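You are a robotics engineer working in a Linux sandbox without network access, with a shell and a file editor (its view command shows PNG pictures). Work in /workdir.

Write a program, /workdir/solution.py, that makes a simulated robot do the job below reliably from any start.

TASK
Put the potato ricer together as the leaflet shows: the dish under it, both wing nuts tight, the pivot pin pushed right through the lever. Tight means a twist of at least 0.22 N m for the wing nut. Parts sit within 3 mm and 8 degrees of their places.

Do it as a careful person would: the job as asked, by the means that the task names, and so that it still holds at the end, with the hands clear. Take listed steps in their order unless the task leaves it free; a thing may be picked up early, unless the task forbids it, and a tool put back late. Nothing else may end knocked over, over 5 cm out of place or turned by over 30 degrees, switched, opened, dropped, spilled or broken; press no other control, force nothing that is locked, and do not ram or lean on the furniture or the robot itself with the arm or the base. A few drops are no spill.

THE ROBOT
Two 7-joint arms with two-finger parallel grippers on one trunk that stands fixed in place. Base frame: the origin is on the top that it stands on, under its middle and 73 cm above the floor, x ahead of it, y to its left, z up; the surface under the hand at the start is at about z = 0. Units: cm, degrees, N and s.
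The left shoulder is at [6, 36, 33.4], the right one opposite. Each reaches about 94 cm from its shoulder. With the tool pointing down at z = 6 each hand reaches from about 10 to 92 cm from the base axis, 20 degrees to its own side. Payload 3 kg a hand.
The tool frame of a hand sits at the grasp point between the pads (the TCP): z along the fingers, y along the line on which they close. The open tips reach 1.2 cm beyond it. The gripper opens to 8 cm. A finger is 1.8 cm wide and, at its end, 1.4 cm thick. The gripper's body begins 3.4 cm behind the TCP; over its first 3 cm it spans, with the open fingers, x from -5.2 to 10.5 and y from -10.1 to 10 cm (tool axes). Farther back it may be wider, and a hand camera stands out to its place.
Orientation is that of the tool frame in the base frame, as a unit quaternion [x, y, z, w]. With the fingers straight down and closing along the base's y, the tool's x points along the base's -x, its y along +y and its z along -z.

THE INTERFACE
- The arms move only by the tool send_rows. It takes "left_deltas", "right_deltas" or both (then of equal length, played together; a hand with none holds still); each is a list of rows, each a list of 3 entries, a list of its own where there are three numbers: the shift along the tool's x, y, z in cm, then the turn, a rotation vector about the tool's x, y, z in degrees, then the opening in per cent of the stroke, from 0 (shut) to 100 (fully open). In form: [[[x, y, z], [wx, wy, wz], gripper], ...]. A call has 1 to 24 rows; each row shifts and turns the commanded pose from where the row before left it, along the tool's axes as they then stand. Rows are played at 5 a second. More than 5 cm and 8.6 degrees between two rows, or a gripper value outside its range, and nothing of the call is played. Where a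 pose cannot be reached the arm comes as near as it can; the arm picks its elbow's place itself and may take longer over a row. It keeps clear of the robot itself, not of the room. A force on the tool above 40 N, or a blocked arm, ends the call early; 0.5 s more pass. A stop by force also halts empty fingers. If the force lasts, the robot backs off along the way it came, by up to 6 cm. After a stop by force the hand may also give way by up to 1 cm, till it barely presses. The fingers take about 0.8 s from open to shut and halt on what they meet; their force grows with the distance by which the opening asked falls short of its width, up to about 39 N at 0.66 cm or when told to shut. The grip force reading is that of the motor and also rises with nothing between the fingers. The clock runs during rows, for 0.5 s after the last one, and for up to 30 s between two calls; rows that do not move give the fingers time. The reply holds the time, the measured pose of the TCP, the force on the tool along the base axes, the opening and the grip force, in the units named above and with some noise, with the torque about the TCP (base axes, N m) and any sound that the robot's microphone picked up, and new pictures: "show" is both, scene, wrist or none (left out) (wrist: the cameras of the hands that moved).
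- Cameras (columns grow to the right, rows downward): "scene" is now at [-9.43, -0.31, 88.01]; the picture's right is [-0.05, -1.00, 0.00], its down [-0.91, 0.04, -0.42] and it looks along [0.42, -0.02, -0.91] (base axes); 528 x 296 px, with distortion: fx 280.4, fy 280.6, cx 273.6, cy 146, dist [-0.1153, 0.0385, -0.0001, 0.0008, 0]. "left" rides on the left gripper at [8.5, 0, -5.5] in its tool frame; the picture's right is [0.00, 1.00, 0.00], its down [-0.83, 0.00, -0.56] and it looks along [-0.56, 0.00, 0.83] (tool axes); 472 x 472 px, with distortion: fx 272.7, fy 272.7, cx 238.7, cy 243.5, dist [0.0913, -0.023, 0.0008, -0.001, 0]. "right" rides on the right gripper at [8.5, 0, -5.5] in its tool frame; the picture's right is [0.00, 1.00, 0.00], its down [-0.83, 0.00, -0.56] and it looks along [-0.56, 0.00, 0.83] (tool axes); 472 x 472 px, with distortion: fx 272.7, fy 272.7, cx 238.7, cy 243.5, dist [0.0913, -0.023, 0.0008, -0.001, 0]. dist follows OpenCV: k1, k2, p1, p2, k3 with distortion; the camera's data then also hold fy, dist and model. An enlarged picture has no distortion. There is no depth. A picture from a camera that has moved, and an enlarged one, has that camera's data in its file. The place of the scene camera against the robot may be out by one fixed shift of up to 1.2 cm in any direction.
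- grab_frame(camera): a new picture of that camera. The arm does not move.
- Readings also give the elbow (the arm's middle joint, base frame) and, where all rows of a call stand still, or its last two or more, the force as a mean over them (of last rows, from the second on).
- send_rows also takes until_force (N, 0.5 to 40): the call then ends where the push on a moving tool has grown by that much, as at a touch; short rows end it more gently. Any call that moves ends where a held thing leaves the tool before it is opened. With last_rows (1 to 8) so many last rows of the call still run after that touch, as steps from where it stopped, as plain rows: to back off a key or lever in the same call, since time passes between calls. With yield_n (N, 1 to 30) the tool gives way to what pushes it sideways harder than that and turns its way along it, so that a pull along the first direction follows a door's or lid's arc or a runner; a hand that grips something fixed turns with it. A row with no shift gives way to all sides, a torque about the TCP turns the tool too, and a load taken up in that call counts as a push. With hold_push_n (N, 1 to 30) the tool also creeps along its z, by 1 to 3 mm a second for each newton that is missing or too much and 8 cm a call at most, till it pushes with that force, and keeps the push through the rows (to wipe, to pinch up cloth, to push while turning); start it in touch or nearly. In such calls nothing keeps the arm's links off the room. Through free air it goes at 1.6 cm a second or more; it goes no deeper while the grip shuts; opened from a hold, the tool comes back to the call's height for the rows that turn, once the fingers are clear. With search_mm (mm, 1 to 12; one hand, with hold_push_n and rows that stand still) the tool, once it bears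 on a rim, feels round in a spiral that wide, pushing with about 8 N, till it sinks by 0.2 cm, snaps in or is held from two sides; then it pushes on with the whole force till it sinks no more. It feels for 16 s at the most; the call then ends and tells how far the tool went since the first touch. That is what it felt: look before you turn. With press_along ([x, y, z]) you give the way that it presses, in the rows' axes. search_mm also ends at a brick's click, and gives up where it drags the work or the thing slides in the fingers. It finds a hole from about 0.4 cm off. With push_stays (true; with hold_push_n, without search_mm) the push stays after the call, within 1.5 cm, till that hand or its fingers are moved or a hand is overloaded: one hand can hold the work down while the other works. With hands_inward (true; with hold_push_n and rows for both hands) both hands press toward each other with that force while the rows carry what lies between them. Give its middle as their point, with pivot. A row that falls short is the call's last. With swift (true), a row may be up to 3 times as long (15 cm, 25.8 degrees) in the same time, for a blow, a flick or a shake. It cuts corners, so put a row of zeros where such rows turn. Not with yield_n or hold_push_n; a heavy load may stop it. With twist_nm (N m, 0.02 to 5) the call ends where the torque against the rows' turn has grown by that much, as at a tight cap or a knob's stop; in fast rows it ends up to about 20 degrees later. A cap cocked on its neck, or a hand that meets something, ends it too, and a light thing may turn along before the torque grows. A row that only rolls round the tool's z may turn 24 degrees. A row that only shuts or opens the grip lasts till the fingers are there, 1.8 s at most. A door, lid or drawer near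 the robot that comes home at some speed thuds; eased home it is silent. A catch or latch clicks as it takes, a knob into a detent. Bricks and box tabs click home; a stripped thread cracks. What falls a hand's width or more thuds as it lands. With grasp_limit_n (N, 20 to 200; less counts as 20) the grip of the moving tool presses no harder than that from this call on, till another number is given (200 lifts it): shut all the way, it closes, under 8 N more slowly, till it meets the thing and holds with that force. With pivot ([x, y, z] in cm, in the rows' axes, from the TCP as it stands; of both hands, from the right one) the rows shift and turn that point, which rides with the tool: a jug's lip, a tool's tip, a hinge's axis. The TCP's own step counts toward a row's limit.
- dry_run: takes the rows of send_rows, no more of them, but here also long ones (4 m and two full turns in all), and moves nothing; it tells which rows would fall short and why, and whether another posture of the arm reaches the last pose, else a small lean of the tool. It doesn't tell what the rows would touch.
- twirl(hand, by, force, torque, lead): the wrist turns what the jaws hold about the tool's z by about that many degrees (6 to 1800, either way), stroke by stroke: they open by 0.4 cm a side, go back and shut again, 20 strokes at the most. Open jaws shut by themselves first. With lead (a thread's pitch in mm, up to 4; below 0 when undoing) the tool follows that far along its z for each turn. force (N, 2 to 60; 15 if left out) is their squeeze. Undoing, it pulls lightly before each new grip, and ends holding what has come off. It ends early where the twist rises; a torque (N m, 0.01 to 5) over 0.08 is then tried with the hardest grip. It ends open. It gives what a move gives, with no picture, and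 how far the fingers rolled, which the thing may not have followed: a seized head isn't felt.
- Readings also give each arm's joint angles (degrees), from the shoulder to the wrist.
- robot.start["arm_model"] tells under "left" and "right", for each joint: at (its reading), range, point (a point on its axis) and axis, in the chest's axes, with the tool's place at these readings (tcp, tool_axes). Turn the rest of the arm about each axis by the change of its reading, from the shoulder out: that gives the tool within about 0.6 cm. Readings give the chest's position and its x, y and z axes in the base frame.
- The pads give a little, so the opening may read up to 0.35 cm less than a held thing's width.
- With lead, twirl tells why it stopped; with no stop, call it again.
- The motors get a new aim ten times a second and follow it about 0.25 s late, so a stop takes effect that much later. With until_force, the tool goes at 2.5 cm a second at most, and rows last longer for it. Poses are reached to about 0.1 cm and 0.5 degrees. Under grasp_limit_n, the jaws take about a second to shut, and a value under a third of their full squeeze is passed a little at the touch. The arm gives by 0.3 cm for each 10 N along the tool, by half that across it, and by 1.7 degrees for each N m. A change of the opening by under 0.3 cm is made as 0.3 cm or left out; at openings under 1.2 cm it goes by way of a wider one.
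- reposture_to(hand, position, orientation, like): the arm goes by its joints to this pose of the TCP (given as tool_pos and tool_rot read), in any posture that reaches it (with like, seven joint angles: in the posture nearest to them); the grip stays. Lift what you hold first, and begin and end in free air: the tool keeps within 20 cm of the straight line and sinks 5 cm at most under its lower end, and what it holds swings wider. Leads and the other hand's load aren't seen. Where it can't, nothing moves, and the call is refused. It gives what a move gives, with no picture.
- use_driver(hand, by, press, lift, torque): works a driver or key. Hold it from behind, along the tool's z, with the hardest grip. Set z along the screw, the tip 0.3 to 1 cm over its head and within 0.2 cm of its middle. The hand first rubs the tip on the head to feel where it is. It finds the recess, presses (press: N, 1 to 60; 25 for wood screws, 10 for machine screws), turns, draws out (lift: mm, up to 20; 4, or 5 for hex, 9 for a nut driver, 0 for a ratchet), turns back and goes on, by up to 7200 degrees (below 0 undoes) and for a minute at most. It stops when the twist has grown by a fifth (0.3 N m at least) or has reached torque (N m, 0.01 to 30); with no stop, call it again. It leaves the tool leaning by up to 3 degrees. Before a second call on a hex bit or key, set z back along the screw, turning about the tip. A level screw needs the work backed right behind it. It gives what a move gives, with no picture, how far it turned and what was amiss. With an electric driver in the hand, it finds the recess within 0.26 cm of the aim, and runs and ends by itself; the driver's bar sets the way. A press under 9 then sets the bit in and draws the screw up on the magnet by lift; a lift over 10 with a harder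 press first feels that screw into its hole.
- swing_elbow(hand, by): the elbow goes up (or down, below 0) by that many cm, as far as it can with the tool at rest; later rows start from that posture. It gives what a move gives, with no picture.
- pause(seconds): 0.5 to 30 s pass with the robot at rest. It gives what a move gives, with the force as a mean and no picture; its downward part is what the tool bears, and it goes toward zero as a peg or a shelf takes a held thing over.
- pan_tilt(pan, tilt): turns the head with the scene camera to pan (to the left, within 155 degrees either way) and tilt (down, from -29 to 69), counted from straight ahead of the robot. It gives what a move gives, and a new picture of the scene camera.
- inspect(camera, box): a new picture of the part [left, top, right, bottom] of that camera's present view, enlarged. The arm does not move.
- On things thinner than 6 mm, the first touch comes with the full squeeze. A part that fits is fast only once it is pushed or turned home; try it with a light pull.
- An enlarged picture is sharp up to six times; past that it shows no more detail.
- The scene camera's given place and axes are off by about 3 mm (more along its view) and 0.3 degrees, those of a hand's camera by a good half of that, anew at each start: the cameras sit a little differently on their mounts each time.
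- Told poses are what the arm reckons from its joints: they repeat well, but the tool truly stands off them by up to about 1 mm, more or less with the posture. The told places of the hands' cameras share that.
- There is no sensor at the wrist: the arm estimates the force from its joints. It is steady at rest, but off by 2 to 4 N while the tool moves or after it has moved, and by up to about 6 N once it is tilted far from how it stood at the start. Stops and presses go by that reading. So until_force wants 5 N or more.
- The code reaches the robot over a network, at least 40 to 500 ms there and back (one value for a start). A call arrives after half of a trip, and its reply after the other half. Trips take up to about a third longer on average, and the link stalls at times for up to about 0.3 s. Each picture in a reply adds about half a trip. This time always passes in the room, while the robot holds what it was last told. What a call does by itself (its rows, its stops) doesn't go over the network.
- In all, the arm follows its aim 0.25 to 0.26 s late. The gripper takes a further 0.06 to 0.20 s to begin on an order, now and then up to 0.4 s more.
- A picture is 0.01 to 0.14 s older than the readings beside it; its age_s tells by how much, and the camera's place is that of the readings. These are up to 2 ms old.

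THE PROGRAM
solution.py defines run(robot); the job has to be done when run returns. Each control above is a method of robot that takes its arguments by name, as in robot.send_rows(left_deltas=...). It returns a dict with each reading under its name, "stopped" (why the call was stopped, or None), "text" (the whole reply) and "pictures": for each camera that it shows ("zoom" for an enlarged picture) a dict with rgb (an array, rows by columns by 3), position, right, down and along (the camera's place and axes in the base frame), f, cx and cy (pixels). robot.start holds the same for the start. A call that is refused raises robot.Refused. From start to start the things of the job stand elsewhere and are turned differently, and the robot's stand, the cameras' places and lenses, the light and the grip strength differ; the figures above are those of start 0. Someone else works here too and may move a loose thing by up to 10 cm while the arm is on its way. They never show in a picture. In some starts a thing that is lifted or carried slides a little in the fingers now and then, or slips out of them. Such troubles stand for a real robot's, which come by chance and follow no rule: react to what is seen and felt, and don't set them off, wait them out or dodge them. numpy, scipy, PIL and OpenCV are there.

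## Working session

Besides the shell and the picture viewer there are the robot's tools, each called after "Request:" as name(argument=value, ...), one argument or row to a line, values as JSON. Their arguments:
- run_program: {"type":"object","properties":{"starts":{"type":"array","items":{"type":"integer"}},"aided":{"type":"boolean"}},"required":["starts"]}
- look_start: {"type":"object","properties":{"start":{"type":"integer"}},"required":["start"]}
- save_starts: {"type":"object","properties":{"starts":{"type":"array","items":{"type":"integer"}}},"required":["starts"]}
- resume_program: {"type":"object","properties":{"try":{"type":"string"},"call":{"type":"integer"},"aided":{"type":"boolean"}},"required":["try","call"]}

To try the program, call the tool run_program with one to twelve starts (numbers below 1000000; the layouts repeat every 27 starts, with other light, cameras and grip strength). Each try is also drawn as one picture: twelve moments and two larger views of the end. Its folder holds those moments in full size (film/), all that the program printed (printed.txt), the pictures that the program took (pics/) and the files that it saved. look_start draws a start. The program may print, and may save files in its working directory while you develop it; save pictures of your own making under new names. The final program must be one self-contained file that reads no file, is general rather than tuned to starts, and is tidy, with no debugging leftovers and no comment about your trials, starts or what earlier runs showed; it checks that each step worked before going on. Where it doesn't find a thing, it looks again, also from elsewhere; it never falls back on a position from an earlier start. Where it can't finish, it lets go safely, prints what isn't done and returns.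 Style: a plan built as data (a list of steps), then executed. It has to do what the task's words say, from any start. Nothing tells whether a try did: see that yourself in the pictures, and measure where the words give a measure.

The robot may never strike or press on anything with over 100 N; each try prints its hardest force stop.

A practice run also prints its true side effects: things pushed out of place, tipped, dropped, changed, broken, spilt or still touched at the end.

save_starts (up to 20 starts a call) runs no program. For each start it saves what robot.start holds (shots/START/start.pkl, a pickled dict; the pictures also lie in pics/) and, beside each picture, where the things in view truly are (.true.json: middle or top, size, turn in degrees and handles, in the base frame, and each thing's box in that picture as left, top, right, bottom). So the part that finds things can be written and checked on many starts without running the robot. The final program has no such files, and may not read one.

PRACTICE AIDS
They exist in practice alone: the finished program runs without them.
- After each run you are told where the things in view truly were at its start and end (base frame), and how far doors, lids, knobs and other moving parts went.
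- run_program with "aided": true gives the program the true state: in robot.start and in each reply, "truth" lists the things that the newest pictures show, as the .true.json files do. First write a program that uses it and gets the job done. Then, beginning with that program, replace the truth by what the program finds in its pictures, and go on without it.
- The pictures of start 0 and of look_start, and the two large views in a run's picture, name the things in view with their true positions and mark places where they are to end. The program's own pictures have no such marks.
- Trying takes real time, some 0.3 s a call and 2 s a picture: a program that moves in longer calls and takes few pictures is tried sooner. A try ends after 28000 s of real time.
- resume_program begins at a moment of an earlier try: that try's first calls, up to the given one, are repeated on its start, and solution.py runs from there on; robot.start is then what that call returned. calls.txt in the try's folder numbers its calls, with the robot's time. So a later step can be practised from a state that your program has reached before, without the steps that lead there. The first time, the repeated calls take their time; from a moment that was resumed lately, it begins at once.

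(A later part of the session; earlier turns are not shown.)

```bash
cd /workdir && cat dev/rec.py dev/build.sh dev/L.py dev/plansim.py dev/fake.py dev/d4.py tmp/v4.py dev/calls.py
```

```text
# ==== DEV ONLY ====
import pickle, time as _time, traceback
_dbg=open('dbg.txt','w'); _print=print
def print(*a,**k):
    k.pop('file',None); _print(*a,file=_dbg,flush=True,**k)
np.set_printoptions(precision=2, suppress=True, linewidth=200)
NAMES={'ricer stand':'stand','mash dish':'dish','spacer tube':'spacer','ricer cradle':'cradle','ricing sieve':'sieve','ricer barrel':'barrel','ricer plunger':'plunger','ricer bridge':'bridge','ricer lever':'lever','pivot pin':'pin','wing nut':'nut','ricer leaflet':'leaflet'}
def true_pose(t):
    n=NAMES[t['name']]; c=t['centre']; P=flat(c[0],c[1],t['yaw'],t['foot_top_z'][0])
    return P@{'bridge':shift(0,-0.35),'pin':shift(0.1),'leaflet':turn(Z,0)@shift(0,-9.65)}.get(n,np.eye(4))
class Rec:
    def __init__(s,robot):
        s.tag=''; s.r=robot; s.start=robot.start; s.Refused=robot.Refused; s.log=[]; s.truth=[]; s.add('start',{},robot.start); s.tag=''
    def add(s,name,kw,r):
        e={k:v for k,v in r.items() if k!='pictures'}
        e['pictures']={c:{k:(cv2.imencode('.png',v)[1] if k=='rgb' else v) for k,v in p.items()} for c,p in (r.get('pictures') or {}).items()}
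        s.log.append((name,kw,e,getattr(s,'tag','')))
        for t in r.get('truth') or []:
            if t['name'] not in NAMES: continue
            same=[u for u in s.truth if u['name']==t['name']]
            if t['name'] in('spacer tube','wing nut'):
                same.sort(key=lambda u:length(np.subtract(u['centre'],t['centre'])))
                if len(same)<2 and same and length(np.subtract(same[0]['centre'],t['centre']))>1: same=[]
            if same: s.truth.remove(same[0])
            s.truth.append(t)
    def __getattr__(s,name):
        def f(**kw):
            try: r=getattr(s.r,name)(**kw)
            except s.Refused as e:
                s.log.append((name,kw,{'refused':str(e)},s.tag)); print('   #%d REFUSED'%(len(s.log)-1),name,e); raise
            s.add(name,kw,r)
            odd=[l for l in r.get('text','').split('\n') if not l.startswith(('left_','right_','chest','head pan','time','right joints','left joints','stops so far','taken','stopped in')) and l.strip() and 'of its own' not in l]
            if r.get('stopped') or odd: print('   #%d'%(len(s.log)-1),name,(r.get('stopped') or '')[:90],'|'.join(odd)[:200])
            return r
        return f
    def save(s): pickle.dump(s.log,open('log.pkl','wb'))
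REC=[]
def mark(): return '#%d cpu %.0f'%(len(REC[0].log)-1,_time.process_time()) if REC else ''
def note(label,thing,score):
    ts=[t for e in (REC[0].log[-1][2],) for t in e.get('truth') or [] if NAMES.get(t['name'])==thing.name] if REC else []
    if not ts: print('  ',label,thing.name,'%.2f'%score,thing.pose[:3,3],round(yaw_of(thing.pose),1),'tilt %.1f'%tilt_of(thing.pose),mark()); return
    t=min(ts,key=lambda t:length(np.subtract(t['centre'],thing.pose[:3,3]))); P=true_pose(t); sy=thing.model.symmetry
    print('  ',label,thing.name,'%.2f'%score,'err',(thing.pose-P)[:3,3],'yaw %.1f'%((yaw_of(thing.pose)-yaw_of(P)+180/sy)%(360/sy)-180/sy) if sy else '','tilt %.1f/%s'%(tilt_of(thing.pose),t['tilt']),mark())
work=run
def run(robot):
    rec=Rec(robot); REC[:]=[rec]
    try: work(rec)
    except Exception: print(traceback.format_exc()); _print(traceback.format_exc()[-300:])
    rec.save()
def sync(rec,room):
    room.things=[Thing(NAMES[t['name']],true_pose(t)) for t in rec.truth]
cd /workdir; cat dev/src/*.py "$@" > solution.py; python3 -m py_compile solution.py && wc -l solution.py
"""offline helpers: loads the sources into this namespace"""
import glob,pickle,sys,time,os
for _f in sorted(glob.glob('/workdir/dev/src/*.py')): exec(compile(open(_f).read(),_f,'exec'))
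np.set_printoptions(precision=2, suppress=True, linewidth=200)
_r=open('/workdir/dev/rec.py').read(); exec(_r[_r.index('NAMES='):_r.index('class Rec')])
def load(run):
    log=pickle.load(open(f'/workdir/runs/{run}/log.pkl','rb')); st={}
    out=[]
    for i,(name,kw,e,tag) in enumerate(log):
        st={**st,**{k:v for k,v in e.items() if k!='pictures'}}
        out.append(dict(i=i,name=name,kw=kw,tag=tag,state=st,reply=e))
    return out
def picture(c,cam=None):
    ps=c['reply']['pictures']; p=dict(ps[cam] if cam else list(ps.values())[0]); p['rgb']=cv2.imdecode(p['rgb'],1); return p
def toolpose(c,h): return frame(c['state'][h+'_tool_pos'],Rotation.from_quat(c['state'][h+'_tool_rot']).as_matrix())
def truth(log):
    T={}
    for c in log:
        for t in c['reply'].get('truth') or []: T[(t['name'],round(t['centre'][0]/2),round(t['centre'][1]/2))]=t
    return [Thing(NAMES[t['name']],true_pose(t)) for t in T.values() if t['name'] in NAMES]
def sheet(f,ims,cols,scale=1):
    ims=[np.clip(i,0,255).astype(np.uint8) for i in ims]
    if scale!=1: ims=[cv2.resize(i,None,fx=scale,fy=scale,interpolation=cv2.INTER_AREA if scale<1 else cv2.INTER_CUBIC) for i in ims]
    h=max(i.shape[0] for i in ims)+2;w=max(i.shape[1] for i in ims)+2
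    M=np.zeros((h*((len(ims)+cols-1)//cols),w*cols,3),np.uint8)
    for k,i in enumerate(ims): M[k//cols*h:k//cols*h+i.shape[0],k%cols*w:k%cols*w+i.shape[1]]=i
    cv2.imwrite('/workdir/tmp/'+f,M[...,::-1])
def draw(view,things,im=None,col=(0,255,0),step=.15,scale=1):
    if im is None: im=cv2.resize(np.clip(255*(view.rgb/255)**.8,0,255).astype(np.uint8),None,fx=scale,fy=scale,interpolation=cv2.INTER_CUBIC)
    for t in things:
        P,D=t.model.edges(carry(inverse(t.pose),view.eye),step)
        for x,y in (view.project(carry(t.pose,P))+.5)*scale-.5:
            if 0<=x<im.shape[1]-1 and 0<=y<im.shape[0]-1: im[int(round(y)),int(round(x))]=col
    return im
def closeups(runs,name):
    out=[]
    for run in runs:
        log=load(run); T=truth(log)
        for c in log:
            if c['tag']==name and c['name']=='inspect':
                v=View(picture(c)); h=c['kw']['camera']; v.tool=toolpose(c,h); v.side=h; v.run=run
                t=min([t for t in T if t.name==name],key=lambda t:length(t.pose[:2,3]-v.tool[:2,3]))
                v.hand=[block(*b,pose=v.tool) for b in finger_boxes(8)]
                out.append((v,Thing(name,t.pose.copy()),[o for o in T if o is not t]))
    return out
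def quickfit(v,t,others,reach=.5,doubt=(1,1,.1,.1,.1,5)):
    P0=t.pose; o=Outline(v,t,others); t.pose=o.search(P0,(reach,reach,0,2 if t.model.symmetry else 0))
    o=Outline(v,t,others); t.pose=o.refine(t.pose,P0,np.array(doubt)); return o,untwist(inverse(P0)@t.pose)
R18=['018_start%d'%n for n in(27,30,31,34,35,38,39,41)]
def rect(v,P,o,a,b,ar,br,s=100,gam=.6,step=.5):
    """ortho picture of plane o+a*i+b*j (part frame P)"""
    A=np.arange(ar[0],ar[1],1/s);B=np.arange(br[1],br[0],-1/s)
    pts=np.array(o,float)+A[None,:,None]*np.array(a)+B[:,None,None]*np.array(b)
    im=(255*(v.sample(v.project(carry(P,pts)))/255).clip(0,1)**gam).astype(np.uint8).copy(); ov=im.copy()
    for x in np.arange(np.ceil(ar[0]/step)*step,ar[1],step):
        c=int(round((x-ar[0])*s)); cv2.line(ov,(c,0),(c,len(B)),(0,255,255),1); cv2.putText(im,'%g'%x,(c+2,12),0,.4,(0,0,255),1);cv2.putText(ov,'%g'%x,(c+2,12),0,.4,(0,0,255),1)
    for y in np.arange(np.ceil(br[0]/step)*step,br[1],step):
        c=int(round((br[1]-y)*s)); cv2.line(ov,(0,c),(len(A),c),(0,255,255),1); cv2.putText(im,'%g'%y,(2,c-2),0,.4,(0,0,255),1);cv2.putText(ov,'%g'%y,(2,c-2),0,.4,(0,0,255),1)
    return cv2.addWeighted(im,.7,ov,.3,0)
def shot(run,i,name):
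    log=load(run); T=truth(log); v=View(picture(log[i])); 
    ts=[t for t in T if t.name==name]; t=min(ts,key=lambda t:length(v.project(t.pose[:3,3])-236)); return v,t
def mosaic(run,tag='scene',side=None):
    log=load(run); cs=[c for c in log if c['tag']==tag and c['name']=='inspect' and (side is None or c['kw']['camera']==side)]
    room=Room(); room.joints={s:np.array(cs[0]['state'][s+'_joint angles']) for s in SIDES}
    B=room.robot_balls()[np.r_[0:14,len(MAST):len(MAST)+2*len(BALL_RADII)]]
    e=View(picture(cs[0])).eye; B=B[length(B[:,:3]-e)>B[:,3]+14]
    hand=[] if side is None else [block(*b,pose=toolpose(cs[0],side)) for b in finger_boxes(8)]
    tiles=[View(picture(c),balls=B,hand=hand) for c in cs]
    return tiles,truth(log)
"""runs the whole plan on the kinematic stand-in, with perfect sight"""
import os,sys,io,time,traceback; os.chdir('/workdir/tmp'); os.environ['OMP_NUM_THREADS']=os.environ['OPENBLAS_NUM_THREADS']='1'
exec(open('/workdir/dev/fake.py').read())
from multiprocessing import Pool
LAY=pickle.load(open('layouts.pkl','rb'))
def sim(n):
    G={}; exec(''.join(open(f).read() for f in sorted(glob.glob('/workdir/dev/src/*.py')))+open('/workdir/dev/rec.py').read(),G)
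    out=io.StringIO(); G['print']=lambda *a,**k:print(*a,file=out); E=G['Eyes']; A=G['Arm']; F=Fake(G,n)
    def survey(s):
        R=s.room; R.things=[G['Thing'](G['NAMES'][t['name']],G['true_pose'](t)) for t in LAY[n] if t['name'] in G['NAMES']]
        P=[np.array([[-50,0,0.]])]
        for t in LAY[n]:
            if t['name'] not in G['NAMES'] and 'leaflet' not in t['name']:
                P.append(G['carry'](G['flat'](*t['centre'][:2],t['yaw']),G['grid'](*[np.arange(-x/2-1,x/2+1.5) for x in t['size'][:2]],[0])))
        if R.stand.pose[1,3]>0: P.append(G['grid'](np.arange(18,50.),np.arange(-60,-21.),[0]))
        P=np.vstack(P); R.clutter=np.vstack([P+[0,0,h] for h in(7,5,3,1)])
        c=G['grid'](np.arange(-10,76.),np.arange(-90,91.),[0]); R.unusable=np.vstack([P,c[(np.hypot(c[:,0]+1,abs(c[:,1])-35)<13)|(c[:,0]<-8)]])
    E.survey=survey
    for m in('locate','gauge_hold','gauge_stand','gauge_nut','check_seat'): setattr(E,m,lambda *a:None)
    A.calibrate=lambda s:None
    A.width=property(lambda s:max(s.opening,s.grasp.width if s.grasp else 0))
    roll=A.roll; cnt=[0]
    def r2(s,*a,**k):
        roll(s,*a,**k); cnt[0]+='twist_nm' in k; return cnt[0]%4 in(3,0) and 'twist_nm' in k
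    A.roll=r2; t0=time.time()
    try: G['work'](F)
    except Exception: print(traceback.format_exc(),file=out)
    open(f'plan{n}.txt','w').write(out.getvalue()); T=out.getvalue().split('\n')
    return f'{n} cpu {time.time()-t0:.0f} sim {F.t:.0f} '+[l for l in T if l.startswith('site')][0]+' '+' '.join('%s%s%s%s'%(w[1][:3],w[2][0].upper(),w[3].split('.')[0],'' if w[4] in('0.0','None') else '/'+w[4].split('.')[0]) for w in[l.split() for l in T if l.startswith('plan')])+''.join('\n    '+l[:150] for l in T if l.startswith(('Try','Stop')) or 'Error' in l)
if __name__=='__main__':
    for r in Pool(2).imap(sim,list(map(int,sys.argv[1:]))): print(r,flush=True)
"""kinematic stand-in for the robot, for planner tests"""
import pickle,json,glob,numpy as np
def load(): 
    G={}; exec(compile(open('/workdir/solution.py').read(),'solution.py','exec'),G); return G
class Refused(Exception): pass
class Fake:
    Refused=Refused
    def __init__(s,G,n):
        s.G=G; s.start=pickle.load(open(f'/workdir/shots/{n}/start.pkl','rb')); T={}
        for f in sorted(glob.glob(f'/workdir/shots/{n}/pics/*.true.json')):
            for t in json.load(open(f))['things']: T[(t['name'],tuple(t['centre']))]=t
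        s.start['truth']=list(T.values()); s.q={h:np.array(s.start[h+'_joint angles']) for h in('left','right')}; s.t=0; s.w={'left':8,'right':8}
    def reply(s):
        r=dict(time=s.t,stopped=None,text='',pictures={'zoom':s.start['pictures']['left'],'scene':s.start['pictures']['scene']})
        for h,q in s.q.items():
            T=s.G['tool_pose'](h,q); r.update({h+'_tool_pos':T[:3,3].tolist(),h+'_tool_rot':s.G['Rotation'].from_matrix(T[:3,:3]).as_quat().tolist(),h+'_joint angles':q.tolist(),h+'_gripper_width':s.w[h]})
        return r
    def send_rows(s,**kw):
        for h in s.q:
            T=s.G['tool_pose'](h,s.q[h])
            for row in kw.get(h+'_deltas',[]):
                T=T@s.G['twist'](np.r_[row[0],row[1]]); Q=s.G['postures'](h,T,s.q[h][6]+np.arange(-30,30,.25)); s.t+=.2; s.w[h]=row[2]*.08
                if len(Q): s.q[h]=Q[np.linalg.norm(Q-s.q[h],axis=1).argmin()]
        s.t+=.8; return s.reply()
    def reposture_to(s,hand,like,**kw):
        s.t+=1+np.abs(s.q[hand]-like).max()/40; s.q[hand]=np.array(like); return s.reply()
    def __getattr__(s,n): return lambda **kw:s.reply()

def work(robot):
    job=Job(robot); job.get_ready(); E=job.eyes; R=job.room
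    robot.tag='scene'; views=[E.overview()]
    E.add(views,'leaflet'); E.add(views,'leaflet'); E.add(views,'stand')
    st=[t for t in robot.truth if t['name']=='ricer stand'][0]['centre']; s=np.sign(st[1])
    def look(eyes,target,tag,fn):
        opts=[]
        for side in SIDES:
            space=Space(R,side)
            for eye in eyes:
                for yaw in range(0,360,30):
                    along=unit(target-eye); right=unit(np.cross(along,rotation(Z,yaw)@X))
                    w=space.follow([frame(eye,np.array([right,np.cross(along,right),along]).T)@inverse(MOUNT)],8,R.joints[side])
                    opts.append(w and Stroke(w.cost,side,w))
        p=cheapest(opts); print(tag,p and (p.side,p.cost))
        if not p: return
        arm=job.arms[p.side]; job.arms[other(p.side)].rest(); arm.swing(p.way.posture); robot.tag=tag; fn(arm); robot.tag=''
    for x,y in((16,58*s),(42,48*s),(42,0),(14,0)):
        t=np.array([x,y,0.])
        look([t+rotation(Z,b*(np.sign(y) or 1))@X*back+42*Z for b in range(-90,91,45) for back in ((12,20) if x<30 else (-14,-6,4))],t,'look %d %d'%(x,y),lambda arm:E.mosaic(arm.side,arm.view(),(x-25,y-30),(x+25,y+30)))
    if abs(st[1]+robot.start['left_tool_pos'][0])>0 and MASTLOOK(robot):
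        for eye in((8,24,22),(26,10,22)):
            look([np.array(eye)+d for d in grid((-3,3.),(-3,3.),(0,5.))],np.array([0,0,7.]),'mast',lambda arm:robot.grab_frame(camera=arm.side))
        arm=job.arms['left']; job.arms['right'].rest()
        for start,d in((flat(2,18,90,25),-Y),(flat(2,18,90,7),-Y),(flat(20,0,0,25),-X),(flat(20,0,0,7),-X),(flat(2,25,0,25),-Y)):
            P=start@DOWN@turn(Z,180); w=Space(R,'left').follow([shift(z=max(0,25-P[2,3]))@P],3)
            if not w: P=P@turn(Z,180); w=Space(R,'left').follow([shift(z=max(0,25-P[2,3]))@P],3)
            if not w: print('no way'); continue
            arm.swing(w.posture); print('dry',P[:3,3],'camera to',P[:3,0],d)
            rows=[arm.row(untwist(inverse(arm.pose)@P))]+[arm.row(np.r_[d@P[:3,:3],0,0,0])]*20
            print(robot.dry_run(left_deltas=rows)['text'][:400])
def MASTLOOK(robot): return [t for t in robot.truth if t['name']=='ricer stand'][0]['centre'][1]<-10
exec(open('/workdir/dev/L.py').read())
from multiprocessing import Pool
cv2.setNumThreads(1)
ORDER='leaflet leaflet stand dish bridge cradle lever pin plunger sieve barrel spacer spacer nut nut'.split()
def views_of(run):
    log=load(run); V=[]
    for tag,side in [('scene',None),('lookout','left'),('lookout','right')]:
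        cs=[c for c in log if c['tag']==tag and c['name']=='inspect' and (side is None or c['kw']['camera']==side)]
        if not cs: continue
        room=Room(); room.joints={s:np.array(cs[0]['state'][s+'_joint angles']) for s in SIDES}
        hand=[] if side is None else [block(*(np.array(b)+(-.3,.3)),pose=toolpose(cs[0],side)) for b in finger_boxes(8)+HAND_BOXES[:1]]
        tiles=[View(picture(c),balls=room.screens(View(picture(c)).eye),hand=hand) for c in cs]
        sg=1 if side=='left' else -1
        V.append(plan_view(tiles,*(((-8,-85),(90,85)) if side is None else ((-9,58*sg-30),(41,58*sg+30))),9))
    return V,truth(log)
def job(run):
    V,T=views_of(run); known=[]; out=run[-2:]+' '; t0=time.time()
    for n in ORDER:
        F=sorted((e for v in (V[:1] if n=='leaflet' else V) for e in find(v,n,known)),key=lambda e:-e[0])
        err=lambda P:min([length(t.pose[:2,3]-P[:2,3]) for t in T if t.name==n],default=99)
        if F and F[0][0]>LEAST_SCORE.get(n,.22): known.append(Thing(n,F[0][1]))
        bad=[e for e in F[1:] if err(e[1])>3.5]
        out+='%s %s%s/%s | '%(n[:3],'%.2f'%F[0][0] if F else '-','' if F and err(F[0][1])<3 else '!!(%.0f,%.0f)'%tuple(F[0][1][:2,3]) if F else '',('%.2f'%bad[0][0]+('@%.0f,%.0f'%tuple(bad[0][1][:2,3]) if n=='nut' else '')) if bad else '')
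    C,U=chart(V,known); v=V[0]; im=draw(v,known,step=.3)
    for P,col in((U,(0,0,255)),(C[C[:,2]==7]*(1,1,0),(255,0,0))):
        for x,y in v.project(P).astype(int): cv2.circle(im,(int(x),int(y)),2,col,-1)
    return out+'%.0fs'%(time.time()-t0),im
if __name__=='__main__':
    R=Pool(2).map(job,R18)
    for r in R: print(r[0])
    sheet('v4.png',[r[1] for r in R],2,.5)
"""python3 dev/calls.py run first last [side] [thing]"""
exec(open('/workdir/dev/L.py').read())
log=load(sys.argv[1]); a,b=int(sys.argv[2]),int(sys.argv[3])
for c in log[a:b+1]:
    kw=c['kw']; h=kw.get('hand') or kw.get('camera') or next((s for s in SIDES if s+'_deltas' in kw),None)
    if h not in SIDES: print(c['i'],c['name']); continue
    s=c['state']; T=toolpose(c,h); rows=kw.get(h+'_deltas',[])
    tr=[ (t['centre'],t['yaw'],t['tilt']) for t in c['reply'].get('truth') or [] if len(sys.argv)>4 and NAMES.get(t['name'])==sys.argv[4]]
    print(c['i'],c['name'][:4],h[0],'t%.1f'%s['time'],len(rows),np.round(np.sum([r[0]+r[1] for r in rows],0),2) if rows else '',round(rows[-1][2]*.08,1) if rows else '',{k:v for k,v in kw.items() if k in('twist_nm','until_force','search_mm')} or '','->',T[:3,3],'yaw %.0f tilt %.1f'%(yaw_of(T),180-tilt_of(T)),'w',s[h+'_gripper_width'],s[h+'_finger_force'],'F',s[h+'_wrist_force'],'M',s[h+'_moment'],(c['reply'].get('stopped') or '')[:40],tr or '')
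```

```bash
cd /workdir && grep -hE "^hold|^guide|^seat|located|^grip|^nut|^lower" runs/022_start14/dbg.txt | cut -c1-130 | head -100; ls runs | tail -30
```

```text
   located lever 0.80 err [-0.09 -0.08  0.  ] yaw 0.5 tilt 0.0/0 #81 cpu 33
grip lever 0.77 28.0
hold lever [ 0.04  0.35  0.01  0.08  0.03 -1.89] 0.8
lower lever [ 0.04 -0.03 -0.1 ] [1.4, -0.5, 1.4]
   located plunger 0.82 err [ 0.06 -0.02  0.  ]  tilt 0.0/0 #100 cpu 37
grip plunger 1.15 28.0
hold plunger [-0.12 -0.04 -0.    0.17 -0.    0.02] 0.66
lower plunger [-0.01 -0.07  0.02] [0.6, -3.6, -2.0]
   located stand 0.76 err [0.07 0.02 0.  ] yaw 0.0 tilt 0.0/0 #116 cpu 41
grip stand 0.73 28.5
   located stand 0.73 err [0.18 0.04 0.  ] yaw 0.5 tilt 0.0/0 #125 cpu 42
   located dish 0.68 err [-0.08 -0.06  0.  ]  tilt 0.0/0 #130 cpu 45
grip dish 0.56 28.1
hold dish [ 0.12  0.12 -0.17 -0.9  -0.17 -3.31] 0.64
guide stand [-0.04 -0.19 -0.03  0.    0.01 -0.24] 0.58
lower dish [-0.06 -0.12  0.11] [1.7, 0.9, 0.9]
seat dish [ 0.02 -0.1  -0.    0.07 -0.1   0.01] 0.63
   located spacer 0.85 err [-0.06 -0.06  0.  ]  tilt 0.0/0 #149 cpu 49
grip spacer 2.27 28.3
hold spacer [ 0.12 -0.13 -0.   -0.05 -0.03  0.02] 0.33
guide post [ 0.06  0.01  0.   -0.   -0.   -0.  ] 0.7
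lower spacer [-0.04  0.02 -0.36] [1.5, -0.4, -0.3]
seat spacer [-0.12  0.01  0.21  0.1   0.34 -0.02] 0.48
   located spacer 0.86 err [-0.11 -0.13  0.  ]  tilt 0.0/0 #169 cpu 53
grip spacer 2.31 28.3
hold spacer [ 0.07 -0.27 -0.01 -0.13 -0.07  0.39] 0.32
guide post [ 0.02  0.02 -0.   -0.02 -0.    0.  ] 0.62
lower spacer [-0.03  0.   -0.19] [1.3, 1.9, 0.7]
seat spacer [-0.05  0.05  0.22  0.01  0.36  0.  ] 0.55
   located cradle 0.85 err [-0.04  0.05  0.  ] yaw 0.1 tilt 0.0/0 #190 cpu 56
grip cradle 1.47 27.9
   located cradle 0.84 err [0.01 0.08 0.  ] yaw 0.5 tilt 0.0/0 #225 cpu 61
grip cradle 1.47 27.2
hold cradle [ 0.03 -0.09 -0.03 -0.35  0.47  0.27] 0.63
guide posts [-0.06 -0.    0.   -0.01 -0.02  0.02] 0.58
lower cradle [-0.03  0.03  0.08] [1.7, 1.4, 3.8]
seat cradle [-0.05 -0.02  0.1  -0.09 -0.03 -0.17] 0.72
   located sieve 0.74 err [-0.06 -0.03  0.  ]  tilt 0.0/0 #244 cpu 67
grip sieve 0.32 27.9
hold sieve [ 0.05  0.39 -0.01 -0.83  0.03  0.55] 0.66
guide cradle [-0.04 -0.04  0.07  0.    0.01 -0.31] 0.56
lower sieve [ 0.04 -0.02  0.15] [0.2, 0.3, 1.9]
seat sieve [-0.02 -0.01  0.15 -0.18 -0.04  0.  ] 0.76
   located barrel 0.83 err [-0.07 -0.    0.  ]  tilt 0.0/0 #262 cpu 76
grip barrel 0.42 28.5
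hold barrel [ 0.13 -0.03 -0.06 -0.27  0.    0.12] 0.81
guide sieve [ 0.03 -0.07  0.11 -0.01 -0.04  0.  ] 0.77
lower barrel [ 0.05 -0.1   0.08] [0.3, 1.1, 1.4]
seat barrel [ 0.13  0.01  0.12 -0.18 -0.32  0.  ] 0.83
   located plunger 0.82 err [-0.03 -0.02  0.  ]  tilt 0.0/0 #281 cpu 81
grip plunger 1.15 28.3
   located plunger 0.77 err [ 0.02 -0.03  0.  ]  tilt 0.0/0 #318 cpu 92
grip plunger 1.15 27.7
hold plunger [-0.01 -0.05  0.01 -0.06  0.    0.02] 0.72
guide barrel [ 0.14  0.    0.04 -0.04 -0.02  0.  ] 0.72
lower plunger [0.04 0.01 0.15] [1.3, -0.9, 2.5]
seat plunger [ 0.02 -0.04  0.14 -0.19  0.28  0.  ] 0.27
   located bridge 0.78 err [0.13 0.   0.  ] yaw 0.3 tilt 0.0/0 #337 cpu 96
grip bridge 2.38 28.2
hold bridge [ 0.04 -0.03  0.    0.12 -0.08 -1.15] 0.65
guide posts [-0.07  0.04  0.03 -0.01 -0.02  0.28] 0.57
lower bridge [0.09 0.04 0.06] [0.5, -1.6, 0.3]
seat bridge [-0.03  0.07  0.04 -0.22 -0.15  0.17] 0.72
   located nut 0.00 err [ 1.38 34.16  0.  ] yaw -47.9 tilt 0.0/0 #357 cpu 99
   located nut 0.09 err [ 8.81 38.19  0.  ] yaw 16.1 tilt 0.0/0 #362 cpu 101
017_start11
018_start27
018_start30
018_start31
018_start34
018_start35
018_start38
018_start39
018_start41
019_start31
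019_start38
019_start39
020_start34
020_start38
021_start34
021_start38
021_start39
021_start41
022_start14
022_start6
023_start1
023_start13
023_start17
023_start18
023_start2
023_start21
023_start22
023_start23
023_start24
023_start25
```

```bash
cd /workdir && grep -E "^hold|^guide|^seat|^grip|^nut|^lower|^stroke|^top|^free" runs/022_start6/dbg.txt | cut -c1-130 | sed -n 22,125p
```

```text
hold cradle [-0.05 -0.14 -0.03 -0.29  1.33  0.35] 0.7
guide posts [ 0.03  0.01  0.02  0.   -0.02 -0.13] 0.68
lower cradle [ 0.02 -0.03  6.71] [-0.6, 1.1, -1.0]
hold cradle [ 0.01  0.05  0.01 -0.77  0.29  2.52] 0.75
guide posts [ 0.05  0.01  0.01  0.02 -0.03  0.06] 0.65
lower cradle [-0.03 -0.01  2.34] [2.9, 4.9, -0.7]
hold cradle [-0.09  0.03  0.06 -1.22  0.17 -3.54] 0.63
guide posts [-0.03 -0.01  0.02  0.01 -0.03  0.04] 0.7
lower cradle [0.09 0.07 3.23] [-0.8, -0.7, -0.8]
hold cradle [ 0.02  0.01 -0.02 -1.03  0.22  0.52] 0.7
guide posts [ 0.02 -0.05  0.02 -0.   -0.05  0.  ] 0.69
lower cradle [-0.01  0.09  0.05] [0.5, 0.1, 1.2]
seat cradle [ 0.09  0.04  0.13 -0.28 -0.23 -0.05] 0.75
grip sieve 0.3 36.0
hold sieve [ 0.05 -0.15  0.04 -0.19 -0.03  0.43] 0.77
guide cradle [ 0.09 -0.    0.08  0.01  0.    0.19] 0.6
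lower sieve [ 0.06 -0.02  0.16] [-1.3, -0.7, -0.1]
seat sieve [-0.02  0.04  0.18 -0.49  0.29 -0.01] 0.82
grip barrel 0.36 36.4
hold barrel [ 0.03 -0.1  -0.07 -0.39  0.02  0.09] 0.75
guide sieve [-0.06  0.12  0.08  0.02  0.01 -0.01] 0.75
lower barrel [-0.01  0.01  0.14] [1.6, 1.1, 1.9]
seat barrel [ 0.02 -0.04  0.07  0.09  0.06 -0.  ] 0.77
grip plunger 1.16 35.7
hold plunger [ 0.06 -0.03  0.    0.13  0.03 -0.18] 0.75
guide barrel [ 0.08 -0.01  0.06  0.03 -0.05  0.02] 0.69
lower plunger [-0.09  0.05  0.2 ] [0.2, 0.1, 0.5]
seat plunger [-0.03  0.1   0.18 -0.05  0.14  0.  ] 0.37
grip bridge 2.56 36.1
hold bridge [-0.11 -0.02  0.02 -0.18  0.13 -0.06] 0.61
guide posts [-0.07 -0.01  0.01  0.03 -0.01  0.02] 0.51
lower bridge [-0.06 -0.    0.01] [2.9, 0.7, -0.9]
seat bridge [ 0.06 -0.05  0.01 -0.23 -0.05 -0.18] 0.76
grip nut 1.81 36.5
hold nut [ 0.22 -0.07  0.01 -0.05 -0.34 -0.57] 0.63
guide post [-0.1   0.01  0.01  0.04 -0.01  0.  ] 0.37
lower nut [ 0.04 -0.06  0.86] [-0.8, -0.3, 0.8]
hold nut [ 0.    0.   -0.01 -0.09 -0.03 -0.2 ] 0.6
guide post [ 0.    0.   -0.03  0.   -0.   -0.  ] 0.38
lower nut [-0.02  0.01  0.78] [-0.2, -0.3, 0.4]
hold nut [-0.02 -0.01  0.   -0.09  0.05 -2.66] 0.6
guide post [-0.03 -0.01 -0.02  0.01 -0.   -0.  ] 0.4
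lower nut [0.01 0.04 0.9 ] [-0.5, 0.9, 0.1]
hold nut [ 0.02 -0.01  0.    0.03 -0.01 -0.76] 0.6
guide post [ 0.26 -0.04  0.13  0.01  0.03  0.01] 0.43
lower nut [-0.01  0.04  0.09] [1.4, 1.0, 1.2]
seat nut [ 0.04  0.05  0.14  0.06  1.26 -0.15] 0.73
nut [ 0.04  0.11 -0.   -0.03  0.    0.24] [0.67 0.4  0.3  0.19 0.27 0.62]
grip nut 1.81 36.1
stroke 0 False [34.75  6.92 18.92] [-0.06, -0.11, 0.11] [-0.4, 0.1, 2.0] 1.81
stroke 1 False [34.85  6.93 18.81] [0.11, -0.17, 0.02] [1.8, -0.1, 1.4] 1.81
stroke 2 False [34.83  6.93 18.72] [0.12, -0.09, 0.07] [3.3, 1.0, -0.1] 1.81
stroke 3 False [34.88  6.93 18.65] [-0.05, -0.2, -0.01] [1.9, 4.5, -0.5] 1.81
stroke 4 False [34.85  6.94 18.54] [0.13, -0.03, 0.09] [1.1, -0.5, 2.3] 1.81
stroke 5 False [34.85  6.95 18.48] [0.0, -0.01, -0.07] [3.0, -0.6, 0.0] 1.81
stroke 6 False [34.85  6.94 18.36] [-0.09, 0.01, -0.06] [2.9, 2.3, 0.6] 1.81
stroke 7 False [34.86  6.93 18.28] [-0.04, -0.09, -0.02] [3.5, 4.1, -0.2] 1.81
stroke 8 False [34.88  6.96 18.22] [-0.01, -0.14, 0.05] [1.4, 1.8, 1.1] 1.81
stroke 9 False [34.87  6.94 18.12] [-0.05, -0.03, 0.11] [3.8, 3.2, -1.5] 1.81
stroke 10 False [34.82  6.86 18.04] [0.01, -0.08, 0.05] [0.7, -1.6, 2.0] 0.0
stroke 11 False [34.41  5.66 18.41] [-0.02, -0.03, 0.05] [0.6, 0.5, -0.3] 0.0
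stroke 12 False [34.58  5.47 18.5 ] [0.23, -0.19, -0.02] [-0.1, -0.4, -0.5] 0.0
stroke 13 False [34.89  5.02 18.56] [0.03, -0.19, 0.1] [-0.3, 0.3, 0.3] 0.0
stroke 14 False [34.91  5.02 18.57] [-0.06, -0.15, -0.03] [-0.2, 0.5, 0.6] 0.0
stroke 15 False [34.93  5.   18.52] [0.1, -0.33, 0.06] [-0.7, 0.3, 0.5] 0.0
stroke 16 False [34.89  5.01 18.34] [0.0, -0.11, 0.02] [0.3, 0.6, -0.5] 0.0
stroke 17 False [34.89  5.02 18.29] [-0.1, -0.1, 0.03] [0.9, 1.2, -0.9] 0.0
stroke 18 False [34.97  4.98 18.24] [0.09, -0.07, 0.02] [0.7, -0.5, 0.9] 0.0
stroke 19 False [34.99  5.01 18.15] [0.07, -0.17, 0.07] [0.6, 0.2, -0.1] 0.0
stroke 20 False [34.97  4.98 18.1 ] [0.11, 0.01, 0.05] [0.5, -0.4, 0.8] 0.0
stroke 21 False [35.26  4.88 18.1 ] [-0.02, -0.23, -0.07] [0.7, 0.4, 0.2] 0.0
stroke 22 False [34.97  4.71 18.22] [0.16, 0.08, -0.04] [4.7, -8.1, -0.3] 1.69
stroke 23 False [34.51  4.76 18.13] [0.18, -0.09, -0.01] [-6.7, -10.6, 1.6] 1.69
nut [ -0.2   -0.11   0.14   0.01  -0.   103.36] [0.1  0.1  0.07 0.12 0.11 0.08]
grip nut 0.74 36.5
nut [-0.33  0.36 -0.8   0.01  0.02 10.38] [0.12 0.12 0.07 0.11 0.06 0.07]
grip nut 1.69 36.4
stroke 0 True [34.79  6.33 18.17] [0.12, -0.13, 0.21] [1.4, 0.6, -0.1] 1.73
top up True [0.24, -0.09, 0.26] 1.73
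free [0.07, -0.21, 0.16]
nut [ 0.13 -0.34  0.11  0.07 -0.1  62.69] [0.17 0.16 0.6  0.21 0.2  0.14]
grip nut 1.81 36.6
hold nut [ 0.08 -0.09  0.01 -0.06 -0.16  0.1 ] 0.54
guide post [-0.58  0.7   0.03 -0.04 -0.04 -0.  ] 0.15
lower nut [0.01 0.08 0.61] [-0.6, 0.8, 0.8]
hold nut [ 0.03 -0.09 -0.01 -0.03 -0.11 -3.78] 0.61
guide post [-0.64  0.02  0.01  0.07 -0.02 -0.  ] 0.24
lower nut [0.04 0.04 0.6 ] [0.3, -0.2, 0.8]
hold nut [ 0.01  0.04  0.   -0.1   0.15  3.61] 0.61
guide post [ 0.63  0.07 -0.03 -0.01  0.06  0.  ] 0.11
lower nut [-0.03  0.06  0.66] [0.6, -0.9, 1.7]
hold nut [ 0.03  0.02  0.   -0.08  0.02  1.12] 0.56
guide post [ 0.08 -0.03  0.   -0.03 -0.01  0.  ] 0.11
lower nut [0.09 0.06 0.68] [0.7, 0.2, 2.1]
hold nut [-0.05 -0.   -0.    0.16 -0.07 -1.39] 0.6
guide post [-0.33 -0.03  0.01  0.02 -0.03  0.  ] 0.19
lower nut [0.03 0.04 0.57] [0.6, 1.4, 0.0]
hold nut [ 0.04 -0.01  0.   -0.08  0.17  0.73] 0.58
guide post [-0.57  0.01 -0.01 -0.03 -0.    0.  ] 0.14
lower nut [-0.03  0.05  0.43] [1.8, 2.1, 2.4]
hold nut [-0.04  0.02 -0.   -0.06  0.05 -1.01] 0.6
guide post [ 0.58  0.04 -0.02 -0.01  0.04  0.  ] 0.14
lower nut [ 0.06 -0.01  0.6 ] [0.2, 0.7, 1.6]
hold nut [ 0.05 -0.01  0.   -0.04  0.03  1.33] 0.57
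```

```bash
cd /workdir && cat dev/e5.py dev/e6.py dev/e7.py dev/e8.py dev/e9.py; ls runs | head -30; grep -n "def " dev/x_lib.py dev/x_more.py dev/x_asm.py
```

```text
def run(robot):
    x=Y(robot); h='right'
    K={k:v for k,v in x.known.items()}
    x.rep('left',[-5,80,45],down(100))
    st,sy=x.T('stand'); st[2]=0; u,v=ax(sy)
    x.up(h,36); x.rep(h,[35,10,28],down(0))
    x.go(h,st+7*u+Z*24,tool(-Z,-u),g=45); x.go(h,st+7*u+Z*17.3,step=1.5,until_force=10,extra=0)
    x.upd(robot.pause(seconds=1)); print(x.last[h+'_wrist_force'],x.last[h+'_moment'])
    x.grip(h,0); x.go(h,st+7*u+Z*18.8,step=.5,extra=3); x.show('stand')
    x.go(h,st+7*u+Z*17.3,step=.5); x.go(h,st+11*u+Z*17.3,step=1,extra=2); x.show('stand')
    x.grip(h,45); x.up(h,27); x.show('stand')
    st,sy=x.T('stand'); st[2]=0; u,v=ax(sy)
    c,cy=np.array([14.6,15.2,0]),-93; cu,cv=ax(cy); c=c-.3*cv
    x.pick(h,c+4.3*cu+Z*1.35,tool(-Z,cv),4.5)
    x.shot(h,None,'bridge'); x.show('bridge')
    x.go(h,st+4.3*u+Z*27,tool(-Z,v)); x.go(h,st+4.3*u+Z*20.5); x.shot(h,None,'bridge'); x.go(h,st+4.3*u+Z*15.5,step=.3,until_force=7)
    x.grip(h,55); x.up(h,27); x.show('bridge','stand')
    c,cy=np.array([48,3.3,0]),-50; cu,cv=ax(cy)
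    x.pick(h,c+Z*1.35,tool(-Z,cv if cv[1]>0 else -cv),4.2)
    x.shot(h,None,'nut')
    x.go(h,st+7*u+Z*27,tool(-Z,-u)); x.go(h,st+7*u+Z*20.5); x.shot(h,None,'nut'); x.go(h,st+7*u+Z*18,step=.2,until_force=6)
    x.show('wing','stand')
    x.save()
def run(robot):
    x=Y(robot); h='right'
    st=np.array([30.6,29.6,0]); sy=-88; u,v=ax(sy)
    for i in range(3):
        r=x.upd(robot.twirl(hand=h,by=1800,force=30,torque=0.3,lead=1.25))
        print({k:r[k] for k in r if k.startswith('right') or k=='time'}, [k for k in r if not k.startswith(('right','left'))])
        x.show('wing','bridge','stand')
        if r['stopped']: break
    x.cmd[h]=x.pose(h); x.g[h]=45
    x.up(h,27)
    c,cy=np.array([25.3,-3.3,0]),-121; cu,cv=ax(cy)
    x.go(h,c+Z*27,tool(-Z,-cu))
    x.pick(h,c-1.5*cv+Z*1.6,tool(-Z,-cu),3)
    x.show('lever'); x.shot(h,None,'lever')
    x.save()
def run(robot):
    x=Y(robot); h='left'
    x.rep('right',[-5,-80,45],down(-100))
    st,sy=x.T('stand'); st[2]=0; u,v=ax(sy)
    x.up(h,36); x.go(h,[40,-8,34]); x.rep(h,st-7*u+Z*26,tool(-Z,-u))
    x.go(h,st-7*u+Z*17.6,g=45); x.grip(h,0)
    x.go(h,st-7*u+Z*18.6,step=.5,extra=2); x.show('stand')
    x.go(h,st-7*u+Z*18.6+[3,8,0],step=1.5,extra=1); x.show('stand')
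    x.go(h,st-7*u+Z*18.6+[5,14,0],step=1.5,extra=1); x.show('stand')
    x.go(h,st-7*u+Z*17.6+[5,14,0],step=.5,extra=2); x.show('stand')
    x.grip(h,45); x.up(h,30); x.show('stand')
def run(robot):
    x=Y(robot); h='right'
    def S(r): print(round(r['time'],1),r[h+'_tool_pos'],'q7',r[h+'_joint angles'][6],'F',r[h+'_wrist_force'],'M',r[h+'_moment'],'w',r[h+'_gripper_width'],r[h+'_finger_force'],r['stopped'])
    S(robot.start)
    g=55
    q7=robot.start[h+'_joint angles'][6]
    for i in range(24):
        back=[[[0,0,0],[0,0,0],g]]+[[[0,0,0],[0,0,-22.5],g]]*8+[[[0,0,0],[0,0,0],0]]
        if i>0 or q7>-70:
            r=x.upd(robot.send_rows(right_deltas=back)); S(r)
        r=x.upd(robot.send_rows(right_deltas=[[[0,0,.0625/8],[0,0,22.5],0]]*8,twist_nm=.3)); S(r)
        if i%3==2 or r['stopped']: x.show('wing','bridge')
        if r['stopped']: break
    r=x.upd(robot.pause(seconds=1)); S(r)
    r=x.upd(robot.send_rows(right_deltas=[[[0,0,0],[0,0,3],0]]*10,twist_nm=.3)); S(r)
    r=x.upd(robot.pause(seconds=1)); S(r)
    x.show('wing','bridge','stand')
    x.cmd[h]=x.pose(h); x.grip(h,55); x.up(h,28)
    r=x.upd(robot.pause(seconds=1)); S(r)
    x.show('wing','bridge','stand')
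def run(robot):
    x=Y(robot); h='right'
    def S(r):
        t=[t for t in robot.grab_frame(camera='right')['truth'] if 'wing' in t['name']]
        yaw=np.degrees(np.arctan2(*(x.pose(h)[1][1::-1,1])))
        print(round(r['time'],1),'yaw',round(yaw,1),'F',r[h+'_wrist_force'],'Mz',r[h+'_moment'][2],'w',r[h+'_gripper_width'],r['stopped'],[a['yaw'] for a in t])
    S(robot.start)
    for i in range(34):
        r=x.upd(robot.send_rows(right_deltas=[[[0,0,0],[0,0,10 if i<3 else 3 if i<14 else 2],0]]+[[[0,0,0],[0,0,0],0]]*3)); S(r)
        if r[h+'_moment'][2]>1.6: break
003_start1
004_start15
005_start0
006_start7
007_start7
008_start7
009_start7
010_start7
011_start7
012_start11
013_start11
014_start10
015_start1
015_start2
015_start3
015_start4
015_start5
015_start6
016_start11
017_start11
018_start27
018_start30
018_start31
018_start34
018_start35
018_start38
018_start39
018_start41
019_start31
019_start38
dev/x_lib.py:3:def Rz(a): return Rot.from_euler('z',a,degrees=True).as_matrix()
dev/x_lib.py:4:def Ry(a): return Rot.from_euler('y',a,degrees=True).as_matrix()
dev/x_lib.py:5:def Rx(a): return Rot.from_euler('x',a,degrees=True).as_matrix()
dev/x_lib.py:7:def down(yaw=0,pitch=0,roll=0): return Rz(yaw)@DOWN@Ry(pitch)@Rx(roll)
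dev/x_lib.py:10:    def __init__(s,robot):
dev/x_lib.py:13:    def upd(s,r):
dev/x_lib.py:17:    def pose(s,h):
dev/x_lib.py:19:    def rows(s,p0,R0,p,R,g,step=4.5,turn=8):
dev/x_lib.py:27:    def go(s,h,p,R=None,g=None,step=4.5,turn=8,**kw):
dev/x_lib.py:38:    def grip(s,h,g,**kw):
dev/x_lib.py:43:    def view(s,h,target,dist,R):
dev/x_lib.py:46:    def shot(s,cam,box=None,tag=''):
dev/x_lib.py:51:    def save(s): pickle.dump(s.log,open('log.pkl','wb'))
dev/x_lib.py:52:def thing(robot,name):
dev/x_more.py:1:def best(p,R,h,near=None):
dev/x_more.py:8:def rep(x,h,p,R):
dev/x_more.py:16:def camto(x,h,cam,target,up):
dev/x_asm.py:2:    def __init__(s,robot):
dev/x_asm.py:4:    def note(s,r):
dev/x_asm.py:8:    def upd(s,r):
dev/x_asm.py:13:    def T(s,n,i=0):
dev/x_asm.py:15:    def show(s,*names):
dev/x_asm.py:21:    def go(s,h,p,R=None,g=None,step=4.5,turn=8,extra=0,**kw):
dev/x_asm.py:34:    def rep(s,h,p,R):
dev/x_asm.py:36:    def up(s,h,z,**kw):
dev/x_asm.py:38:    def pick(s,h,p,R,w,safe=27,**kw):
dev/x_asm.py:40:def ax(yaw):
dev/x_asm.py:43:def tool(z,y):
```

```bash
cd /workdir && for r in 016_start11 017_start11; do echo == $r; ls runs/$r; tail -45 runs/$r/printed.txt | cut -c1-200; done
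```

```text
== 016_start11
calls.txt
film
film.png
pics
printed.txt
solution.py
125.6 [30.88, 22.58, 18.44] q7 69.0 F [0.3, 1.8, 0.8] M [0.18, -0.32, 0.09] w 1.8 40.8 None
129.6 [30.78, 22.57, 18.35] q7 -98.3 F [-2.0, 1.6, -0.7] M [0.27, -0.31, -0.05] w 1.8 41.2 None
132.4 [30.85, 22.58, 18.29] q7 69.5 F [1.4, 0.4, 0.9] M [0.41, -0.33, 0.06] w 1.8 41.2 None
136.9 [30.81, 22.57, 18.36] q7 -97.8 F [0.2, 2.8, 2.1] M [0.13, -0.1, 0.09] w 1.8 40.9 None
139.3 [30.83, 22.56, 18.29] q7 69.5 F [1.8, 1.3, 1.0] M [0.29, -0.25, -0.04] w 1.8 40.6 None
  | taken
   T wing nut [16.2, 73.6, 1.0] -69.0 0 [0.0, 2.0]
   T wing nut [30.8, 22.5, 18.0] -177.0 0 [17.0, 19.0]
   T ricer bridge [31.2, 29.5, 18.2] -89.0 6 [15.2, 21.2]
144.3 [30.77, 22.58, 18.23] q7 -97.5 F [-1.1, 0.7, 1.0] M [0.11, -0.12, 0.09] w 1.8 40.6 None
146.7 [30.88, 22.57, 18.18] q7 70.2 F [1.0, 1.2, 0.0] M [0.16, -0.23, 0.07] w 1.8 40.7 None
151.1 [30.77, 22.57, 18.13] q7 -97.7 F [-0.6, 0.3, -0.5] M [0.2, -0.13, 0.03] w 1.8 40.6 None
154.3 [30.86, 22.57, 18.07] q7 70.3 F [1.6, 2.6, -0.3] M [0.2, -0.12, -0.01] w 1.8 40.6 None
158.7 [30.77, 22.57, 18.08] q7 -97.5 F [-3.0, -0.4, -0.8] M [0.1, -0.14, 0.06] w 1.8 40.9 None
161.2 [30.87, 22.56, 18.04] q7 70.0 F [0.8, 2.5, 0.9] M [0.23, -0.2, -0.02] w 1.8 41.2 None
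  | taken
   T wing nut [16.2, 73.6, 1.0] -69.0 0 [0.0, 2.0]
   T wing nut [30.8, 22.5, 17.8] 1.0 0 [16.8, 18.8]
   T ricer bridge [30.9, 29.5, 18.2] -89.0 0 [15.8, 20.6]
165.7 [30.85, 22.55, 18.08] q7 -97.5 F [1.1, 0.6, 2.8] M [0.18, -0.09, 0.07] w 1.8 41.5 None
STOP stopped in row 4 (right hand): the torque grew by the amount asked; the commanded pose is now the measured one
  | stopped in row 4 (right hand): the torque grew by the amount asked; the commanded pose is now the measured one
167.4 [30.85, 22.5, 18.01] q7 -37.4 F [-0.6, -1.1, 0.8] M [0.16, -0.23, 0.14] w 1.7 41.2 stopped in row 4 (right hand): the torque grew by the amount asked; the commanded pose is now the measured one
  | taken
   T wing nut [16.2, 73.6, 1.0] -69.0 0 [0.0, 2.0]
   T wing nut [30.8, 22.5, 17.8] -40.0 0 [16.8, 18.8]
   T ricer bridge [30.9, 29.6, 18.2] -89.0 0 [15.8, 20.6]
169.7 [30.85, 22.5, 18.01] q7 -37.4 F [-0.8, -2.6, 0.1] M [0.15, -0.26, 0.15] w 1.7 40.6 None
STOP stopped in row 2 (right hand): the torque grew by the amount asked; the commanded pose is now the measured one
  | stopped in row 2 (right hand): the torque grew by the amount asked; the commanded pose is now the measured one
170.9 [30.83, 22.53, 18.01] q7 -36.3 F [-0.2, -0.7, 0.0] M [-0.02, 0.03, 0.06] w 1.7 41.3 stopped in row 2 (right hand): the torque grew by the amount asked; the commanded pose is now the measured one
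172.8 [30.83, 22.53, 18.01] q7 -36.3 F [-0.6, -1.0, 0.7] M [-0.01, 0.02, 0.14] w 1.7 40.5 None
  | taken
   T wing nut [16.2, 73.6, 1.0] -69.0 0 [0.0, 2.0]
   T wing nut [30.8, 22.5, 17.8] -40.0 0 [16.8, 18.8]
   T ricer bridge [30.9, 29.6, 18.2] -89.0 0 [15.8, 20.6]
   T ricer stand [30.7, 29.5, 9.2] -89.0 0 [0.0, 18.4]
grip right 55 4.39 0.0
go right [30.83 22.53 28.  ] err [ 0.04 -0.08  0.04] 0.11 F [-1.2, -1.1, -0.4] [0.3, -0.17, 0.1] w 4.39 t 176.1
178.0 [30.84, 22.49, 28.03] q7 -40.0 F [-1.4, -1.2, -0.5] M [0.33, -0.22, 0.11] w 4.39 0.1 None
  | taken
   T wing nut [16.2, 73.6, 1.0] -69.0 0 [0.0, 2.0]
   T wing nut [30.8, 22.5, 17.8] -40.0 0 [16.8, 18.8]
   T ricer bridge [30.9, 29.6, 18.2] -89.0 0 [15.8, 20.6]
   T ricer stand [30.7, 29.5, 9.2] -89.0 0 [0.0, 18.4]
== 017_start11
calls.txt
film
film.png
pics
printed.txt
solution.py
165.7 yaw -87.8 F [1.1, 0.6, 2.8] Mz 0.07 w 1.8 None [-69.0, 1.0]
167.8 yaw -98.0 F [1.0, 2.0, 1.4] Mz 0.06 w 1.8 None [-69.0, -9.0]
169.9 yaw -107.8 F [0.4, 0.0, 1.4] Mz 0.08 w 1.8 None [-69.0, -19.0]
172.1 yaw -117.5 F [1.5, 2.0, 1.0] Mz 0.19 w 1.8 None [-69.0, -26.0]
174.2 yaw -120.9 F [-1.0, -1.8, 4.3] Mz 0.06 w 1.8 None [-69.0, -26.0]
176.4 yaw -123.9 F [1.1, 1.8, 2.2] Mz -0.05 w 1.77 None [-69.0, -26.0]
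178.5 yaw -126.9 F [-1.0, 1.4, 2.5] Mz 0.03 w 1.77 None [-69.0, -26.0]
180.7 yaw -130.0 F [2.1, 2.0, 1.6] Mz 0.01 w 1.73 None [-69.0, -26.0]
182.8 yaw -133.1 F [1.6, 2.2, 1.3] Mz 0.01 w 1.7 None [-69.0, -26.0]
184.9 yaw -136.1 F [1.0, 0.1, 3.9] Mz 0.02 w 1.7 None [-69.0, -26.0]
187.1 yaw -138.8 F [1.7, 1.7, 2.9] Mz 0.12 w 1.7 None [-69.0, -26.0]
189.2 yaw -141.7 F [2.9, 2.3, 0.7] Mz 0.12 w 1.7 None [-69.0, -27.0]
191.2 yaw -144.7 F [2.4, 3.3, 0.3] Mz 0.22 w 1.7 None [-69.0, -30.0]
193.4 yaw -147.8 F [2.9, 4.5, 0.2] Mz 0.37 w 1.7 None [-69.0, -33.0]
195.4 yaw -150.3 F [3.1, 2.7, 1.1] Mz 0.37 w 1.7 None [-69.0, -34.0]
197.6 yaw -152.4 F [3.6, 7.1, -0.1] Mz 0.29 w 1.7 None [-69.0, -34.0]
199.7 yaw -154.3 F [0.0, 0.4, 0.6] Mz 0.28 w 1.73 None [-69.0, -36.0]
201.8 yaw -156.7 F [-0.8, -1.7, 1.3] Mz 0.19 w 1.73 None [-69.0, -36.0]
203.9 yaw -158.4 F [-0.3, -0.2, -0.1] Mz 0.28 w 1.73 None [-69.0, -37.0]
206.0 yaw -160.3 F [0.5, 0.6, 0.2] Mz 0.27 w 1.77 None [-69.0, -37.0]
208.2 yaw -162.2 F [0.0, -0.8, 1.0] Mz 0.43 w 1.77 None [-69.0, -38.0]
210.4 yaw -164.3 F [-0.6, -1.5, 5.0] Mz 0.41 w 1.77 None [-69.0, -40.0]
212.5 yaw -166.4 F [1.2, 3.9, -3.2] Mz 0.34 w 1.77 None [-69.0, -42.0]
214.6 yaw -168.1 F [-0.7, -0.5, -0.4] Mz 0.34 w 1.8 None [-69.0, -43.0]
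216.7 yaw -169.9 F [-1.3, -2.4, 1.5] Mz 0.52 w 1.8 None [-69.0, -45.0]
218.8 yaw -172.0 F [-0.7, 0.4, 0.1] Mz 0.68 w 1.8 None [-69.0, -47.0]
220.9 yaw -173.8 F [-2.5, -3.1, -0.1] Mz 0.47 w 1.8 None [-69.0, -49.0]
223.0 yaw -176.0 F [-3.2, -4.0, 1.1] Mz 0.65 w 1.8 None [-69.0, -51.0]
225.2 yaw -177.7 F [-3.3, -4.9, 1.9] Mz 0.79 w 1.8 None [-69.0, -52.0]
227.3 yaw -179.7 F [-3.4, -4.4, 0.7] Mz 0.6 w 1.8 None [-69.0, -54.0]
229.4 yaw 178.4 F [-3.7, -4.6, 1.1] Mz 0.64 w 1.8 None [-69.0, -56.0]
231.5 yaw 176.4 F [-3.0, -4.8, 1.0] Mz 0.8 w 1.8 None [-69.0, -57.0]
233.6 yaw 174.4 F [-2.7, -4.9, 1.2] Mz 0.83 w 1.84 None [-69.0, -59.0]
235.8 yaw 172.7 F [-2.9, -5.5, 1.6] Mz 0.74 w 1.84 None [-69.0, -61.0]
237.9 yaw 170.3 F [-2.6, -4.6, 0.2] Mz 0.85 w 1.84 None [-69.0, -63.0]
```

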